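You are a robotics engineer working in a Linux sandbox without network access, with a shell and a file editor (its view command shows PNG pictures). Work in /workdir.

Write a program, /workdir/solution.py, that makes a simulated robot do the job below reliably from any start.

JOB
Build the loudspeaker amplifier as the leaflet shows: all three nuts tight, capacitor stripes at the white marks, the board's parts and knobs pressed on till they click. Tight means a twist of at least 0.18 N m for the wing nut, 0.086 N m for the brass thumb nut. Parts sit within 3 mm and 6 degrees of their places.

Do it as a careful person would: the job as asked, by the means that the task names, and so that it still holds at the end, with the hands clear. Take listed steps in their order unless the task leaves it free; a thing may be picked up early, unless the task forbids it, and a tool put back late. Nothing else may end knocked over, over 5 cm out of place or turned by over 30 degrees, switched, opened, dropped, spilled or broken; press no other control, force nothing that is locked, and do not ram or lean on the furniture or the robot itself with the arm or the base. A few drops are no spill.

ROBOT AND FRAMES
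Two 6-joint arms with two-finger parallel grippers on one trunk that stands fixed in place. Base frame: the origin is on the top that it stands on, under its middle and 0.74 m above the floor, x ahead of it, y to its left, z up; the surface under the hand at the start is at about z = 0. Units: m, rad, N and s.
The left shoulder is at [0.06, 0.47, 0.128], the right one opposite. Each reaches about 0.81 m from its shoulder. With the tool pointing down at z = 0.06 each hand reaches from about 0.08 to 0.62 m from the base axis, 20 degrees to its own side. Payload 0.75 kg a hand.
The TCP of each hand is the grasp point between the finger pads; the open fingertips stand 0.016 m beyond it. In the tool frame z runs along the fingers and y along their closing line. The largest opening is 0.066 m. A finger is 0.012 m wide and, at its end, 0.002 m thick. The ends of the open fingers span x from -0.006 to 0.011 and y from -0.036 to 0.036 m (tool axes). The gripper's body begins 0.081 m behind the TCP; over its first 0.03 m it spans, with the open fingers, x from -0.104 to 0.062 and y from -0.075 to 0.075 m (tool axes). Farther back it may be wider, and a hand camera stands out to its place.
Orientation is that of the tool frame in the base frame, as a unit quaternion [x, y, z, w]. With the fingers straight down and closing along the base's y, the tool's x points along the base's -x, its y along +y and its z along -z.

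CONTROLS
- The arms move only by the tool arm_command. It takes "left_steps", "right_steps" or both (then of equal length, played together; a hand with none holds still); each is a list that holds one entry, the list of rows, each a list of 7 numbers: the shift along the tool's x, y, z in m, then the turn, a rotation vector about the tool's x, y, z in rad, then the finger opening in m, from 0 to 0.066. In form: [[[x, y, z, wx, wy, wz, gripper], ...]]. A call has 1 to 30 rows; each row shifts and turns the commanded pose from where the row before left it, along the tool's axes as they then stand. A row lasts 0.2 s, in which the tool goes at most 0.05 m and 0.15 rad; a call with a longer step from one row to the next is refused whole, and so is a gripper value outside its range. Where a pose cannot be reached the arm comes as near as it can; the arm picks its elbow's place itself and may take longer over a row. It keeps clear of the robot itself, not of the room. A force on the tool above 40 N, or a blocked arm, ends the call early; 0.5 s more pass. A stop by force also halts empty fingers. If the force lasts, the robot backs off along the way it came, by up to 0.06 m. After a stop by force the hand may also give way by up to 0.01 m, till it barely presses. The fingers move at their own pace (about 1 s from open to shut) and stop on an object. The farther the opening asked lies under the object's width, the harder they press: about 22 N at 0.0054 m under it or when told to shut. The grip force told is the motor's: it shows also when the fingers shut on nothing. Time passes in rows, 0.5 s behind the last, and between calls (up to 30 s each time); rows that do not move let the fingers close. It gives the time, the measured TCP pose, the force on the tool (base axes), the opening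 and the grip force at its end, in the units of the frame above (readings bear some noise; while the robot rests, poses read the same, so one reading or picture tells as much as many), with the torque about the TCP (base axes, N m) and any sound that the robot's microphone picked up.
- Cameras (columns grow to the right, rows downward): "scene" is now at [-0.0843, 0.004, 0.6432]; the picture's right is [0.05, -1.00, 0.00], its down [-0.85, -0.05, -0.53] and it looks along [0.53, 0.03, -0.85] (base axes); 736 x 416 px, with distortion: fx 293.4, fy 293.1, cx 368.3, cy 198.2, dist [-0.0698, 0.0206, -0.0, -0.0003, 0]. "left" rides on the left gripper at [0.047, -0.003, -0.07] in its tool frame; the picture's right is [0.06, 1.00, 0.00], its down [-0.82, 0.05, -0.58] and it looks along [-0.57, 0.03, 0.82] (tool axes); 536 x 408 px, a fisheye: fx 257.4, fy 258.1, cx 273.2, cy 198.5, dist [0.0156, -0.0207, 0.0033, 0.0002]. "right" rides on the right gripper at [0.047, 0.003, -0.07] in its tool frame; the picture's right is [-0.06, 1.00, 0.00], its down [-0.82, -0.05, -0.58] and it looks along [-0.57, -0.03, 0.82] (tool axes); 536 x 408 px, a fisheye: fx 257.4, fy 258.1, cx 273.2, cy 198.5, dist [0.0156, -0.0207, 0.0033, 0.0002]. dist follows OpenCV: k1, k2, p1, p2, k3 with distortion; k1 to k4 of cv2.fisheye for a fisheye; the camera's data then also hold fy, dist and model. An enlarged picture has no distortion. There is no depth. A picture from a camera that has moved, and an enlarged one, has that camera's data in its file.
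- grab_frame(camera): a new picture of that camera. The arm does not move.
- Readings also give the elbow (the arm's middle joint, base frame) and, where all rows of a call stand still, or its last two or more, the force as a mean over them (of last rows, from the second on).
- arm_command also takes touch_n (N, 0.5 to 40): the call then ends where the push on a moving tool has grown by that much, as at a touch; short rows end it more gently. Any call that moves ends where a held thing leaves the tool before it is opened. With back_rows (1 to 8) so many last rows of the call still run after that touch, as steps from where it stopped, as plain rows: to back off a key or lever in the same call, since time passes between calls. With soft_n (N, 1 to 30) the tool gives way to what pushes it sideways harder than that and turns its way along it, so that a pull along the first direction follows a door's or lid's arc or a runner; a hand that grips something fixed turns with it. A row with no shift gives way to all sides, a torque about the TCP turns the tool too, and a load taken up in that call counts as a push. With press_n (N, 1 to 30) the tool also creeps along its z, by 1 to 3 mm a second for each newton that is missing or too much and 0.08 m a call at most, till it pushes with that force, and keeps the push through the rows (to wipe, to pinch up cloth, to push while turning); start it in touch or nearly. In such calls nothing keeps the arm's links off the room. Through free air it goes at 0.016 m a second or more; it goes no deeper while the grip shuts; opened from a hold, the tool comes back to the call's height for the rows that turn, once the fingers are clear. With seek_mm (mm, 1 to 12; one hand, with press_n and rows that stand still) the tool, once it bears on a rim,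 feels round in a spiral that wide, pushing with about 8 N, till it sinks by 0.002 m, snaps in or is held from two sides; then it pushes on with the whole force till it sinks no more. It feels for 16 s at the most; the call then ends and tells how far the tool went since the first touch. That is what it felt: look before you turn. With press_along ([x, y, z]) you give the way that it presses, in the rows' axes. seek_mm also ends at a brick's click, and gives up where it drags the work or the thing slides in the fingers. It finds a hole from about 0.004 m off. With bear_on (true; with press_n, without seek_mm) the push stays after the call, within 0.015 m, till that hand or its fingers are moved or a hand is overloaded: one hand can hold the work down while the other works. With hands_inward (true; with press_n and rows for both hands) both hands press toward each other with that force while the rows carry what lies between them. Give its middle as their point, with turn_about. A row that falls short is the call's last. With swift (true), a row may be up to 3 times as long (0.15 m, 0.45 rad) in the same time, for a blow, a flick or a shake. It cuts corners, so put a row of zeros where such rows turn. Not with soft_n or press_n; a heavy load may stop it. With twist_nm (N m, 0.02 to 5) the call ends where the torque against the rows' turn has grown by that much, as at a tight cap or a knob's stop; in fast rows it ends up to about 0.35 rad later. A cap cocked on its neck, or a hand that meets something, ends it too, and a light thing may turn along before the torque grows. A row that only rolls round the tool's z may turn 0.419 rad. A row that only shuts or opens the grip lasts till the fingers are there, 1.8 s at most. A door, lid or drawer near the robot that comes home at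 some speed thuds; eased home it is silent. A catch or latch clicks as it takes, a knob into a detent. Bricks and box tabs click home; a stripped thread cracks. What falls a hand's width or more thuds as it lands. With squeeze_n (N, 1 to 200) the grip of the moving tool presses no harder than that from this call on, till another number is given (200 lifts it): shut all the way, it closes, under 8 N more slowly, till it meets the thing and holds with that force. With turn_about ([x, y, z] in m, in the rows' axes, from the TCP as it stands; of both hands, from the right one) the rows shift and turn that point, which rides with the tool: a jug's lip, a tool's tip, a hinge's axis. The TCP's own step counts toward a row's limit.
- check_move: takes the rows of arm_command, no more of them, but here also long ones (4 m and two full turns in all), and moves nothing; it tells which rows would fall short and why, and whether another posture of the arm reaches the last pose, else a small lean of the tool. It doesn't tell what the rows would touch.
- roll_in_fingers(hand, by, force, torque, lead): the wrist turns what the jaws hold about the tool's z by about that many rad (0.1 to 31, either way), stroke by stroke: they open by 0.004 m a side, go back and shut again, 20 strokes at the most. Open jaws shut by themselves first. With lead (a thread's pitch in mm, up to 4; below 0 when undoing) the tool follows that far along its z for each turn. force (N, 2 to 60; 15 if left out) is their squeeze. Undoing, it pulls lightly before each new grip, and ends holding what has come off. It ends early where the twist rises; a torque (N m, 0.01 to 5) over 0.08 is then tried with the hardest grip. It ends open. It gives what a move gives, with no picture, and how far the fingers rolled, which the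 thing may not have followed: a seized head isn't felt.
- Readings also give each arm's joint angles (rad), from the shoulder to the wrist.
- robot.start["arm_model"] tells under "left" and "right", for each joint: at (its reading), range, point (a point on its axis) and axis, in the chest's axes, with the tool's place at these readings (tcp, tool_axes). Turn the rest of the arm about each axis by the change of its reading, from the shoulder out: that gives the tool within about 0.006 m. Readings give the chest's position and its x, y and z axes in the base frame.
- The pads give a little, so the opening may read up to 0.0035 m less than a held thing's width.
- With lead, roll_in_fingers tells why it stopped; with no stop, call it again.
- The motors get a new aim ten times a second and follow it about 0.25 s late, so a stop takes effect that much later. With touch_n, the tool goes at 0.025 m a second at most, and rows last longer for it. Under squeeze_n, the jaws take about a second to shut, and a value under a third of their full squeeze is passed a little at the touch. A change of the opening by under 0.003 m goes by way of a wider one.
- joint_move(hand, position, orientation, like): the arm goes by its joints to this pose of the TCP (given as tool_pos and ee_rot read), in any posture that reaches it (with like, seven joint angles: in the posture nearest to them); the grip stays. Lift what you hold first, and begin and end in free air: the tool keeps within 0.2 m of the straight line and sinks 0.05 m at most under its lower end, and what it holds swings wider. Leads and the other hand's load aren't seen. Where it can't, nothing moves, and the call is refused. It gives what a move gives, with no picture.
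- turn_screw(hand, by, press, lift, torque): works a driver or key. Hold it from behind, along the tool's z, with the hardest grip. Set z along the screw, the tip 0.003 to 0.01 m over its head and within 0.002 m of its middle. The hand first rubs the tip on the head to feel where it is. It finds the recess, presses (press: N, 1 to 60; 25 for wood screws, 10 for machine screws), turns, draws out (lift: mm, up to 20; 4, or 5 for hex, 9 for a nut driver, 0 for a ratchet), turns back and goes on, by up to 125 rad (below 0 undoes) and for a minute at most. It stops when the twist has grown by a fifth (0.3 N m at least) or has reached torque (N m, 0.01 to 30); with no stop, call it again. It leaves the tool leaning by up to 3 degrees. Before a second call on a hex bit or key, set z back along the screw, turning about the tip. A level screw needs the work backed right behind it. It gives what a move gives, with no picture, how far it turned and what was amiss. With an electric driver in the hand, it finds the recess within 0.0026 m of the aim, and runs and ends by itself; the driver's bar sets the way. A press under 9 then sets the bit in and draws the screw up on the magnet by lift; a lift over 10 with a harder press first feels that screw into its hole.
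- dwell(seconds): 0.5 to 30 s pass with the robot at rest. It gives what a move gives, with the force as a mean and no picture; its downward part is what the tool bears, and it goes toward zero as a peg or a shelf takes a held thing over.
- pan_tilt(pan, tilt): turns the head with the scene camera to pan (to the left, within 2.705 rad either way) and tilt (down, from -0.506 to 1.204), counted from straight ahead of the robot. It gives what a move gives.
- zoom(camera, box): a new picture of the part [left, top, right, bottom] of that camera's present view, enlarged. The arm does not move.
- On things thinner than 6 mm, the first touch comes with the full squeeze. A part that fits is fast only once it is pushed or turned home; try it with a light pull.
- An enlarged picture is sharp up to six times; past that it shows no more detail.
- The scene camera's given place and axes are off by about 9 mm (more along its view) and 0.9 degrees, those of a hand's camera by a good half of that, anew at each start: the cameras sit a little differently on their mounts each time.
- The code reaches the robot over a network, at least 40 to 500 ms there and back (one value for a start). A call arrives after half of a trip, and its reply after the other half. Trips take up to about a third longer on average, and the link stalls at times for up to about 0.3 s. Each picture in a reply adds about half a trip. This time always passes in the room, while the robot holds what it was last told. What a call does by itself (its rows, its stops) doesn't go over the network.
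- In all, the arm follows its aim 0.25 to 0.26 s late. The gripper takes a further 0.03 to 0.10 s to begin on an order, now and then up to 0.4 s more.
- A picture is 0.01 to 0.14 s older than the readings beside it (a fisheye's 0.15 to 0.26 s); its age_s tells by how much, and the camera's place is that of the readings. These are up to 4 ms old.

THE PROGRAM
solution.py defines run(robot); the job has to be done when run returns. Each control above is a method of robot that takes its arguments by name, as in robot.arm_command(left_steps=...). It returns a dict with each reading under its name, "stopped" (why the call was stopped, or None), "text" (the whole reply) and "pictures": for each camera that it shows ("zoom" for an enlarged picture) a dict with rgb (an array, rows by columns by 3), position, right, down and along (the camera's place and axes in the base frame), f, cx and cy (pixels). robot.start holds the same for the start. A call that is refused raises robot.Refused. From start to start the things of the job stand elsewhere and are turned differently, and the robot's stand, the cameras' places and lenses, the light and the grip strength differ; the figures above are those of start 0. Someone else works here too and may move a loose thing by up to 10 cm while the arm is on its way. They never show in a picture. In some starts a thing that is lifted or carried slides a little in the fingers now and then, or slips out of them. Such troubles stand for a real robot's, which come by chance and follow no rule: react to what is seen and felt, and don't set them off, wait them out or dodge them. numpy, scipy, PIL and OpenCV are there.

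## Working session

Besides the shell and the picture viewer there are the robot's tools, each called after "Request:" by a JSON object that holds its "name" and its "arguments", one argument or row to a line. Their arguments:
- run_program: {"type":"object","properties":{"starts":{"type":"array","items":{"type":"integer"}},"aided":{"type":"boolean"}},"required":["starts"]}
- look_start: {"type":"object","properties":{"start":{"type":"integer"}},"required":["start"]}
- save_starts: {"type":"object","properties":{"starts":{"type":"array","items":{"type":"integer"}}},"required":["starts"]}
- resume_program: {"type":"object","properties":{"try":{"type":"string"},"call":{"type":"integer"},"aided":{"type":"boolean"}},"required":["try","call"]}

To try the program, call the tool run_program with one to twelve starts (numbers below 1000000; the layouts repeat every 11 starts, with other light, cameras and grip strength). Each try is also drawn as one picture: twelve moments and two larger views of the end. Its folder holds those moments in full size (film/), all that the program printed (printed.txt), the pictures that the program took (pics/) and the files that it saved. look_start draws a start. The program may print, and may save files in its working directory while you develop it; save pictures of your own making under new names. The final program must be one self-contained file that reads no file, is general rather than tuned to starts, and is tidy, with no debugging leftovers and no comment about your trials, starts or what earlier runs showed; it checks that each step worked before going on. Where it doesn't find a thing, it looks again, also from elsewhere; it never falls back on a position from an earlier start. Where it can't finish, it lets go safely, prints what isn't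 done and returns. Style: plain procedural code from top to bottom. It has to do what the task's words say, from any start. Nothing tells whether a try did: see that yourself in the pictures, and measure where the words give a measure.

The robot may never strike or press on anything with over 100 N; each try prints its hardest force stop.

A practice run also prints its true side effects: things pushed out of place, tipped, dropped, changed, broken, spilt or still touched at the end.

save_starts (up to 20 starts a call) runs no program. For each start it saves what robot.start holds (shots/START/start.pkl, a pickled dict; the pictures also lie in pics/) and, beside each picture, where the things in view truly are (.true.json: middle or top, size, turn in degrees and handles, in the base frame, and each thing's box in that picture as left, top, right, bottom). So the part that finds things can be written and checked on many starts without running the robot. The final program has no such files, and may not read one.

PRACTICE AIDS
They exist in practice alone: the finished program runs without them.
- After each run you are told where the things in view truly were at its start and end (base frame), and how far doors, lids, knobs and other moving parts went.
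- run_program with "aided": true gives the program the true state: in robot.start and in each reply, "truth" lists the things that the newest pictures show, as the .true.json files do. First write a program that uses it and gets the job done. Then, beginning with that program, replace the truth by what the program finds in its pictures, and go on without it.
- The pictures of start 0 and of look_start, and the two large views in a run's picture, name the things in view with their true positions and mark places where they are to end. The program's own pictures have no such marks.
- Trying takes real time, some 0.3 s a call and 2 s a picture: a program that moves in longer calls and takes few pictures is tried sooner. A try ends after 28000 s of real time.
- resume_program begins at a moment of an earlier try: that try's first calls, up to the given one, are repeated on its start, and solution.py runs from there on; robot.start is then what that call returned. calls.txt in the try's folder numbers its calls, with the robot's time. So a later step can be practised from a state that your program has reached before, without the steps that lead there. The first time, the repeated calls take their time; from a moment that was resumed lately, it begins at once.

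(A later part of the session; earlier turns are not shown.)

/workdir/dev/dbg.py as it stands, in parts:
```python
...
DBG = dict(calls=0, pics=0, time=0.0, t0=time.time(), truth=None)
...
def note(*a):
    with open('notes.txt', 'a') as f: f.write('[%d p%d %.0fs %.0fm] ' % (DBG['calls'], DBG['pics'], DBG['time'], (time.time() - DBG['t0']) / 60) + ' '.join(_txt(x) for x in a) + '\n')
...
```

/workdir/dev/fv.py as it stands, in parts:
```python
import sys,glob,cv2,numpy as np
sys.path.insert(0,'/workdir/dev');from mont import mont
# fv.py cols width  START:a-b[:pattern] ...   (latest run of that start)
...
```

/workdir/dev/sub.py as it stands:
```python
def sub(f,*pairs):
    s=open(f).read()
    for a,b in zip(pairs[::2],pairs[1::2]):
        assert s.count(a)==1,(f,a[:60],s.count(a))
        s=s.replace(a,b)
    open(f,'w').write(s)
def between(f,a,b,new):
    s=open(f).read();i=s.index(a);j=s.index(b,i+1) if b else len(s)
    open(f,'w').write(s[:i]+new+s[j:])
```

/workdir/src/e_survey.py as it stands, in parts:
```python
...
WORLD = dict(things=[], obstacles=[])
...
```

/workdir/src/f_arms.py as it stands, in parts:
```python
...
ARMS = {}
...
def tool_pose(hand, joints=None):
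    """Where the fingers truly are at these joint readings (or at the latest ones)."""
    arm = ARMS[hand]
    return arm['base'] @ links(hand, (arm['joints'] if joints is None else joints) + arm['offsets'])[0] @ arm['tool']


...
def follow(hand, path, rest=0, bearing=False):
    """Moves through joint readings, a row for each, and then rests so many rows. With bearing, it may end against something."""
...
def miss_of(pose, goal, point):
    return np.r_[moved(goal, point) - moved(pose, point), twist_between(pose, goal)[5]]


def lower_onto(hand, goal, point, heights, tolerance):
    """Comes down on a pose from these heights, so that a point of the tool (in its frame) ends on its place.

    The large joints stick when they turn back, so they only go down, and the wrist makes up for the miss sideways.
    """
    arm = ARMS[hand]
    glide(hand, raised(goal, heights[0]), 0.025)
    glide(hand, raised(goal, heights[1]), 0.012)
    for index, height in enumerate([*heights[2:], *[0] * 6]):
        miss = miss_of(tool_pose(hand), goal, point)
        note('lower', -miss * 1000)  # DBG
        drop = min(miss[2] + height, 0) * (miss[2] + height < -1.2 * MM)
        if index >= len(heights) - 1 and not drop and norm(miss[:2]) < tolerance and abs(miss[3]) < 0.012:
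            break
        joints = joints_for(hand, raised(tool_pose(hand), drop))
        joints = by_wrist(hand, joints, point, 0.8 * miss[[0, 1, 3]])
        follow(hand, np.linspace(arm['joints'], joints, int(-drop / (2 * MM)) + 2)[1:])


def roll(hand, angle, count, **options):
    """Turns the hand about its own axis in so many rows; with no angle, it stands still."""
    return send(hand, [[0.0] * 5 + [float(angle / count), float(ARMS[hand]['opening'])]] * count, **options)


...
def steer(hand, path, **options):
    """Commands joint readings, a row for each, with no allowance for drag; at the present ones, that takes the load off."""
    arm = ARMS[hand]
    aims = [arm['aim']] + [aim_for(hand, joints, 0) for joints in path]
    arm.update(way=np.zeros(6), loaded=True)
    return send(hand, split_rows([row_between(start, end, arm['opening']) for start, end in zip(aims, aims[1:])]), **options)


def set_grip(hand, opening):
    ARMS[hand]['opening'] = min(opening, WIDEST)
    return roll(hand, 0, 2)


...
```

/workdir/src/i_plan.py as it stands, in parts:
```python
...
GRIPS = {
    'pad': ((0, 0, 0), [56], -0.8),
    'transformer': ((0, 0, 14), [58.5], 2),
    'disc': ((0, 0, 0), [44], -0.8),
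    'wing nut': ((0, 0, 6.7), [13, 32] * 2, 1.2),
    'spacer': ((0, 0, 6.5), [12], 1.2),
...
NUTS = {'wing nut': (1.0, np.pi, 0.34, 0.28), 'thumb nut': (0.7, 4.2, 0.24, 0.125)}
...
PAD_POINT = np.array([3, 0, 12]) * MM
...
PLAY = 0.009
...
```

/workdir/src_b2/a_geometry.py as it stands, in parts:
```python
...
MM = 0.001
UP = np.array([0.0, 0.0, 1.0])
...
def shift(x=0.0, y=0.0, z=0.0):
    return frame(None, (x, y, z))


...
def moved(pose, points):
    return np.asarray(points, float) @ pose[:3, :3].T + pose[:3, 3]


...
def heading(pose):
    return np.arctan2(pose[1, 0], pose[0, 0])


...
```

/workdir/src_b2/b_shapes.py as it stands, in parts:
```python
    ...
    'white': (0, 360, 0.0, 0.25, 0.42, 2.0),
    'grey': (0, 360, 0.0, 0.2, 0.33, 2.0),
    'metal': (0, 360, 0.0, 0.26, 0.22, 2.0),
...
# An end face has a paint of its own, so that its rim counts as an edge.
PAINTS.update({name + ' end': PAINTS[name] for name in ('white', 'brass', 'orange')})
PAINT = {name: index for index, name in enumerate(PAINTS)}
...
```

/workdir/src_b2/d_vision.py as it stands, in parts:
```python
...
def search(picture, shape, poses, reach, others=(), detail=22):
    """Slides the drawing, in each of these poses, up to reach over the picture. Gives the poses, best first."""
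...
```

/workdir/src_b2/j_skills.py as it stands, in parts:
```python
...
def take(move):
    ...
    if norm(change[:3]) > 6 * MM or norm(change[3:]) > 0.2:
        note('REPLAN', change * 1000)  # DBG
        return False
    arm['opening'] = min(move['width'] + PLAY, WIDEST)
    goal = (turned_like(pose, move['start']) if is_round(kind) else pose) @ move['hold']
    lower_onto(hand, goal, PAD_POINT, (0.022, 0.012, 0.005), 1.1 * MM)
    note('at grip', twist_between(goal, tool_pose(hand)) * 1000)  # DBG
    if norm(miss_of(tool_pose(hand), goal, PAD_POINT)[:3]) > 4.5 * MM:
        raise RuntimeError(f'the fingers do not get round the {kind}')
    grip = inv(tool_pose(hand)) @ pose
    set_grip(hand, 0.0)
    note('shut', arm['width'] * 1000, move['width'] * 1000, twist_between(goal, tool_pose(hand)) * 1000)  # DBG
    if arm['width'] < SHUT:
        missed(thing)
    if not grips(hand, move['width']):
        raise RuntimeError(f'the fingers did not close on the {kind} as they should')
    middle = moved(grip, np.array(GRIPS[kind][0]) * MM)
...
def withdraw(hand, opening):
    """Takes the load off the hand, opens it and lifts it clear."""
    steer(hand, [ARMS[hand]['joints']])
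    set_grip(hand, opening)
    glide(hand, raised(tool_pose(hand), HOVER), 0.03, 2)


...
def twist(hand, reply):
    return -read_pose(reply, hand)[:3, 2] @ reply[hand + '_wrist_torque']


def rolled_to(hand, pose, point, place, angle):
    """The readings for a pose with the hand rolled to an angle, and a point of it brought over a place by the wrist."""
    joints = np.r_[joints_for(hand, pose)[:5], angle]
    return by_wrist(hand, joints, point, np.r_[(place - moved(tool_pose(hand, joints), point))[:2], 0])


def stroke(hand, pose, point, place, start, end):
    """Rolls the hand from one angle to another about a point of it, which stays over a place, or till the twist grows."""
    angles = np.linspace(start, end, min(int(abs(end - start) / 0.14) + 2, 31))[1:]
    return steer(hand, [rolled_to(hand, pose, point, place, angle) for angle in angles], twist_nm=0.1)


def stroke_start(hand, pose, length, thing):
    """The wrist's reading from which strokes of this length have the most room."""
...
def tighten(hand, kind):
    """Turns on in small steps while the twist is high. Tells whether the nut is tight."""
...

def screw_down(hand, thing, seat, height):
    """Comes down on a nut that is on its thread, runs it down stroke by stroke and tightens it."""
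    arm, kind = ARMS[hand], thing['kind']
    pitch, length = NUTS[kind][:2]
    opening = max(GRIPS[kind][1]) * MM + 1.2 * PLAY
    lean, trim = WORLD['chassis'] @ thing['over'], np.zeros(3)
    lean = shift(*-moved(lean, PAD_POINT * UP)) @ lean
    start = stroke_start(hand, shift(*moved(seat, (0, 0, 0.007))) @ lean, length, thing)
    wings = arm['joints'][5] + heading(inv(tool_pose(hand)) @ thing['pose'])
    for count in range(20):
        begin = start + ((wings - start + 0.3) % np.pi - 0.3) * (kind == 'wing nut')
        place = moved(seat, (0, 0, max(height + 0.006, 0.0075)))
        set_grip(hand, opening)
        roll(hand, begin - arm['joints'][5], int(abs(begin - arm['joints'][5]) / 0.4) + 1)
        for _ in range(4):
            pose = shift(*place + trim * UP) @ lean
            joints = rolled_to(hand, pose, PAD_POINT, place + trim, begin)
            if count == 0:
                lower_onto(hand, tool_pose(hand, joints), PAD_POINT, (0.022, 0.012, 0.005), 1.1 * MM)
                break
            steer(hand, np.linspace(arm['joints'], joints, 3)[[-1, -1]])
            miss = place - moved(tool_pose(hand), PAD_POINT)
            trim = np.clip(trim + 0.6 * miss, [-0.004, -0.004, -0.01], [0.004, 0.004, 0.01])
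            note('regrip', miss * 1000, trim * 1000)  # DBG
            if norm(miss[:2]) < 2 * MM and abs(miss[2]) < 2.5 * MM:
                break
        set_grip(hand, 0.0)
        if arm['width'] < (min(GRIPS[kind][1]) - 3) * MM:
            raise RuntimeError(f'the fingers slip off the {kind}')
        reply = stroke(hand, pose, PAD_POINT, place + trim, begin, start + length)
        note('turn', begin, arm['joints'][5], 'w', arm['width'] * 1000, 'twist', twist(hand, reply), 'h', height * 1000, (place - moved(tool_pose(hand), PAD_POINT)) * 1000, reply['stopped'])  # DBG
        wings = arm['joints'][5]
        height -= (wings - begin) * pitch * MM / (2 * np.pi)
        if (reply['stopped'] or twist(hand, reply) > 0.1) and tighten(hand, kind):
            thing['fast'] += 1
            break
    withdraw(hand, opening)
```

```bash
cd /workdir && grep -h "arm right\|fixtures" runs/023_start13*/notes.txt runs/022_start12[23]/notes.txt | cut -c1-40; grep -h "CHECKP" runs/023_start134/notes.txt | cut -c1-50 | sed -n '1,12p'; tail -qn1 runs/022_start*/notes.txt | cut -c1-40
cat > /tmp/e5.py <<'E'
import sys; sys.path.insert(0,'/workdir/dev')
from sub import sub, between
J='src/j_skills.py'
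between(J,'def screw_down(',None,'''def screw_down(hand, thing, seat, height):
    """Comes down on a nut that is on its thread, runs it down stroke by stroke and tightens it.

    The trim makes up for the arm's drift from its command, and the pull of the gripped nut tells where that truly is.
    """
    arm, kind = ARMS[hand], thing['kind']
    pitch, length = NUTS[kind][:2]
    opening = max(GRIPS[kind][1]) * MM + 1.2 * PLAY
    lean, trim, pulled = WORLD['chassis'] @ thing['over'], np.zeros(3), np.zeros(3)
    lean = shift(*-moved(lean, PAD_POINT * UP)) @ lean
    start = stroke_start(hand, shift(*moved(seat, (0, 0, 0.007))) @ lean, length, thing)
    wings = arm['joints'][5] + heading(inv(tool_pose(hand)) @ thing['pose'])
    for count in range(20):
        begin = start + ((wings - start + 0.3) % np.pi - 0.3) * (kind == 'wing nut')
        place = moved(seat, (0, 0, max(height + 0.006, 0.0075))) + pulled
        pose = shift(*place + trim * UP) @ lean
        set_grip(hand, opening)
        if count == 0:
            roll(hand, begin - arm['joints'][5], int(abs(begin - arm['joints'][5]) / 0.4) + 1)
            lower_onto(hand, tool_pose(hand, rolled_to(hand, pose, PAD_POINT, place, begin)), PAD_POINT, (0.022, 0.012, 0.005), 1.1 * MM)
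        else:
            stroke(hand, pose, PAD_POINT, place + trim, arm['joints'][5], begin)
        for _ in range(4):
            miss = place - moved(tool_pose(hand), PAD_POINT)
            note('regrip', miss * 1000, trim * 1000, pulled * 1000, (begin - arm['joints'][5]) * 1000)  # DBG
            trim = np.clip(trim + 0.6 * miss, -0.012, 0.012)
            pose = shift(*place + trim * UP) @ lean
            if norm(miss[:2]) < 2 * MM and abs(miss[2]) < 2.5 * MM and abs(begin - arm['joints'][5]) < 0.1:
                break
            steer(hand, [rolled_to(hand, pose, PAD_POINT, place + trim, begin)] * 2)
        free = moved(tool_pose(hand), PAD_POINT)
        set_grip(hand, 0.0)
        thing['felt'] = arm['width'] > (min(GRIPS[kind][1]) - 3) * MM
        if not thing['felt']:
            raise RuntimeError(f'the fingers slip off the {kind}')
        reply = stroke(hand, pose, PAD_POINT, place + trim, begin, start + length)
        note('turn', begin, arm['joints'][5], 'w', arm['width'] * 1000, 'twist', twist(hand, reply), 'h', height * 1000, (place - moved(tool_pose(hand), PAD_POINT)) * 1000, reply['stopped'])  # DBG
        wings = arm['joints'][5]
        height -= (wings - begin) * pitch * MM / (2 * np.pi)
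        pulled = np.clip(0.85 * pulled + 0.45 * (moved(tool_pose(hand), PAD_POINT) - free), -0.004, 0.004) * [1, 1, 0]
        if (reply['stopped'] or twist(hand, reply) > 0.1) and tighten(hand, kind):
            thing['fast'] += 1
            break
        if reply['stopped']:
            trim[:] = 0
    withdraw(hand, opening)
''')
sub(J,"""        raise RuntimeError(f'the fingers do not get round the {kind}')""","""        thing['tries'] += 3
        raise RuntimeError(f'the fingers do not get round the {kind}')""")
sub('src/f_arms.py',"""        follow(hand, np.linspace(arm['joints'], joints, int(-drop / (2 * MM)) + 2)[1:])
""","""        follow(hand, np.linspace(arm['joints'], joints, int(-drop / (2 * MM)) + 2)[1:])
        if drop < -3.5 * MM and miss_of(tool_pose(hand), goal, point)[2] - miss[2] < -0.2 * drop:
            note('blocked', drop * 1000)  # DBG
            break
""","and the wrist makes up for the miss sideways.\n","and the wrist makes up for the miss sideways.\n    It stops short where the hand bears on something.\n")
sub('src/b_shapes.py',"for name in ('white', 'brass', 'orange')})","for name in ('brass', 'orange')})","    'grey': (0","    'white end': (0, 360, 0.0, 0.34, 0.33, 2.0),\n    'grey': (0")
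E
python3 /tmp/e5.py; cat > /tmp/q.py <<'E'
import re,glob,numpy as np
# how often would the blocked test fire in free air?
n=k=0
for f in glob.glob('/workdir/runs/02[23]_start*/notes.txt'):
    prev=None
    for l in open(f):
        m=re.search(r'^\[(\d+) .*\] lower \[(.*)\]',l)
        if m:
            z=float(m[2].split()[2]);c=int(m[1])
            if prev and c==prev[0]+1: idx+=1
            else: idx=0
            if idx>0:
                h=0 if idx>1 else 4.5
                drop=prev[1]-h
                if drop>3.5:
                    n+=1
                    if prev[1]-z<0.2*drop: k+=1;print(f[-22:-10],c,prev[1],z)
            prev=(c,z)
print(n,k)
E
python3 /tmp/q.py
```

```text
[24 p21 8s 1m] fixtures {'mat': 0.72, 'c
[73 p43 153s 4m] arm right [ 11.  -4.   
[24 p21 9s 1m] fixtures {'mat': 0.86, 'c
[74 p43 186s 4m] arm right [-13.  -4.  -
[24 p21 8s 1m] fixtures {'mat': 0.87, 'c
[73 p43 171s 6m] arm right [ 16.  -1.  -
[24 p21 8s 1m] fixtures {'mat': 0.85, 'c
[72 p43 140s 6m] arm right [-32.  -3.  -
[74 p43 186s 4m] CHECKPOINT advance pad
[106 p64 214s 5m] CHECKPOINT advance pad
[133 p68 276s 6m] CHECKPOINT advance pad
[135 p70 276s 6m] CHECKPOINT advance transformer
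[166 p91 304s 7m] CHECKPOINT advance transformer
[196 p95 374s 9m] CHECKPOINT advance transformer
[198 p97 374s 9m] CHECKPOINT advance disc
[229 p118 398s 10m] CHECKPOINT advance disc
[251 p122 452s 11m] CHECKPOINT advance disc
[253 p124 452s 11m] CHECKPOINT advance wing nut
[285 p145 480s 12m] CHECKPOINT advance wing nut
[306 p149 549s 13m] CHECKPOINT advance wing nut
[731 p199 1157s 50m] route left 2 2
[942 p184 1850s 71m] route right 2 2.8
[1125 p295 1829s 73m] route right 2 2
[879 p175 1661s 69m] route right 2 4.1
[1106 p265 2413s 89m] route right 2 5.2
[1360 p391 2352s 90m] route right 2 0.6
[949 p189 1819s 73m] route right 2 7.4
[1159 p237 2428s 95m] route right 2 13
[1078 p221 1736s 70m] route left 2 2.6
[167 p73 334s 11m] route left 2 13
[1311 p278 2219s 93m] route right 2 5.1
022_start123 793 8.12 7.61
023_start132 614 10.01 9.95
949 2
```

```bash
cd /workdir && cat mk.sh && cat dev/drop.py && cat dev/dbg.py && wc -l src/*.py
```

```text
#!/bin/sh
cd /workdir; cat "$@" > solution.py; python3 -m py_compile solution.py

# ---- practice drops (never part of the final file)
_dice = np.random.default_rng()
_sits, _bring, _build, _recover = sits_as_planned, bring, build, recover
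def _drop(hand, how):
    t = ARMS[hand]['held']; t['dropped'] = t.get('dropped', 0) + 1
    note('DROP', t['kind'], how, tool_pose(hand)[:3, 3] * 1000)
    v = [*_dice.normal(0, 0.002, 2), -0.003]
    send(hand, [[*map(float, v), 0.0, 0.0, 0.0, float(min(ARMS[hand]['width'] + 0.006, WIDEST))]] * 3)
    raise RuntimeError('dropped for practice')
def _due(t):
    return t.get('dropped', 0) < 1 and t['kind'] in DROPS and sum(x.get('dropped', 0) for x in WORLD['things'] if x['kind'] == t['kind']) < 2
def sits_as_planned(move):
    t = move['thing']
    if t['doubt'] == JUST_TAKEN and _due(t) and _dice.random() < 0.55: _drop(move['hand'], 'lift')
    return _sits(move)
def bring(move, height):
    t, hand = move['thing'], move['hand']
    if _due(t) and t['kind'] != 'board':
        way = route(hand, joints_for(hand, raised(move['goal'], height) @ inv(t['grip'])))
        if way:
            path = sweep(hand, way); follow(hand, path[:max(1, int(len(path) * _dice.uniform(0.1, 0.9)))]); _drop(hand, 'carry')
    return _bring(move, height)
def recover(kind):
    _recover(kind); TN[:] = [kind.split()[0] if 'knob' not in kind else 'knob']; note('TRUE', tru())
def build():
    global DROPS
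    far = norm((WORLD['chassis'] @ free_seats('thumb nut')[1])[:2, 3] - (0.49, 0.03)) < 0.015
    keep, DROPS = PLANS[0 if far else 1]
    for k in list(STEPS):
        if keep and k not in keep: STEPS[k] = (STEPS[k][0], [], STEPS[k][2])
    if far: STEPS['thumb nut'] = (STEPS['thumb nut'][0], STEPS['thumb nut'][1][::-1][:1], STEPS['thumb nut'][2])
    _build()
PLANS = [(('spacer', 'board', 'thumb nut'), ()), ((), tuple(STEPS))]
CAP_MIN = 32

# ---- development helpers (never part of the final file)
import pickle, time, os, copy
np.set_printoptions(precision=2, suppress=True, linewidth=200)
DBG = dict(calls=0, pics=0, time=0.0, t0=time.time(), truth=None)
def _txt(a):
    if isinstance(a, (float, np.floating)): return '%.3g' % a
    return str(a)
def note(*a):
    with open('notes.txt', 'a') as f: f.write('[%d p%d %.0fs %.0fm] ' % (DBG['calls'], DBG['pics'], DBG['time'], (time.time() - DBG['t0']) / 60) + ' '.join(_txt(x) for x in a) + '\n')
def _dump(x):
    with open('log.pkl', 'ab') as f: pickle.dump(x, f)
def note_call(control, arguments, reply):
    DBG['calls'] += 1; DBG['time'] = reply.get('time', DBG['time']); DBG['pics'] += len(reply.get('pictures') or {})
    if 'sound' in reply['text'].lower() or 'click' in reply['text'] or 'heard' in reply['text']: note('SOUND', [l for l in reply['text'].split('\n') if not l.startswith(('left', 'right', 'chest', 'head', 'time'))])
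    if reply.get('truth') is not None: DBG['truth'] = reply['truth']
    _dump(dict(what='call', n=DBG['calls'], pic=DBG['pics'], control=control, arguments=arguments,
               reply={k: v for k, v in reply.items() if k != 'pictures' and (k != 'truth' or reply.get('pictures'))},
               tools={h: tool_pose(h) for h in ARMS}))
def _state(full=False):
    arms = {h: {k: v for k, v in a.items() if full or k not in ('lens', 'views')} for h, a in ARMS.items()}
    world = {k: v for k, v in WORLD.items() if k != 'robot' and (full or k not in ('scene lens', 'bench', 'obstacles'))}
    if full:
        for d, k in [(a, 'lens') for a in arms.values()] + [(world, 'scene lens')]:
            if k in d: d[k] = dict(d[k], rgb=np.zeros(d[k]['rgb'].shape[:2] + (0,), 'u1'))
    return world, arms
def note_picture(tag, picture):
    _dump(dict(what='picture', tag=tag, n=DBG['calls'], pic=DBG['pics'], picture={k: v for k, v in picture.items() if k != 'rgb'}, state=_state()))
def checkpoint(tag='', *extra):
    with open('state_%04d.pkl' % DBG['calls'], 'wb') as f: pickle.dump((_state(True), DBG['calls'], extra), f)
    note('CHECKPOINT', tag)
def restore(robot, path):
    (world, arms), DBG['calls'], *extra = pickle.load(open(path, 'rb'))
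    WORLD.update(world, robot=robot); ARMS.update(arms); take_readings(robot.start)
    for a in ARMS.values(): a.setdefault('aim', np.eye(4)); a.setdefault('loaded', False)
    WORLD.setdefault('misses', []); WORLD.setdefault('clicked', False); WORLD.setdefault('dice', np.random.default_rng(0))
    for t in WORLD['things']: t.setdefault('seat', None); t.setdefault('fumbles', 0); t.setdefault('last', WORLD['mat'])
    return extra[0] if extra else None
def note_fit(tag, picture, things, others=()):
    im = np.ascontiguousarray(picture['rgb'][:, :, ::-1])
    for i, (s, T) in enumerate(things):
        e = outline(picture, s, T, [t for j, t in enumerate(things) if j != i] + list(others), 6)
        if len(e['spot']) == 0: continue
        off, m = match_edges(picture, e, 2)
        for p, a, b in zip(e['spot'], off, m):
            cv2.circle(im, tuple(int(v) for v in p * 8), 7, (0, 255, 0) if abs(a) < 1 and b > 0.3 else (255, 0, 255), -1, cv2.LINE_AA, 3)
    cv2.putText(im, '%d %s' % (DBG['calls'], tag), (4, 18), 0, 0.6, (0, 255, 255), 2)
    os.makedirs('fits', exist_ok=True)
    cv2.imwrite('fits/%04d_%s.jpg' % (DBG['calls'], tag.replace(' ', '_')), im)
def note_scene(picture):
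    os.makedirs('fits', exist_ok=True)
    cv2.imwrite('fits/%04d_scene.jpg' % DBG['calls'], picture['rgb'][:, :, ::-1])
    _dump(dict(what='scene', n=DBG['calls'], picture={k: v for k, v in picture.items() if k != 'rgb'}, state=_state()))
def crashed(troubles):
    import traceback
    note('CRASH', traceback.format_exc().replace('\n', ' | ')[-900:])
    if troubles > 5: raise RuntimeError('crashes')
    return True
def overtime():
    late = time.time() - DBG['t0'] > 60 * CAP_MIN
    if late: note('OVERTIME')
    return late
def give_up(kind):
    note('GIVE UP', kind)
    for h, a in ARMS.items():
        if a['held'] and a['width'] > SHUT and a['held']['seat'] is None: lay_down(h)
    for t in WORLD['things']:
        if t['seat'] is not None and not t['done']: t['done'] = True
    if kind == 'board': raise RuntimeError('no board')
    recover(kind)
    return True
CAP_MIN = 105
    79 src/a_geometry.py
    87 src/b_shapes.py
   119 src/c_parts.py
   246 src/d_vision.py
   338 src/e_survey.py
   201 src/f_arms.py
   155 src/g_clearance.py
   282 src/h_sight.py
   205 src/i_plan.py
   431 src/j_skills.py
   126 src/k_job.py
  2269 total
```

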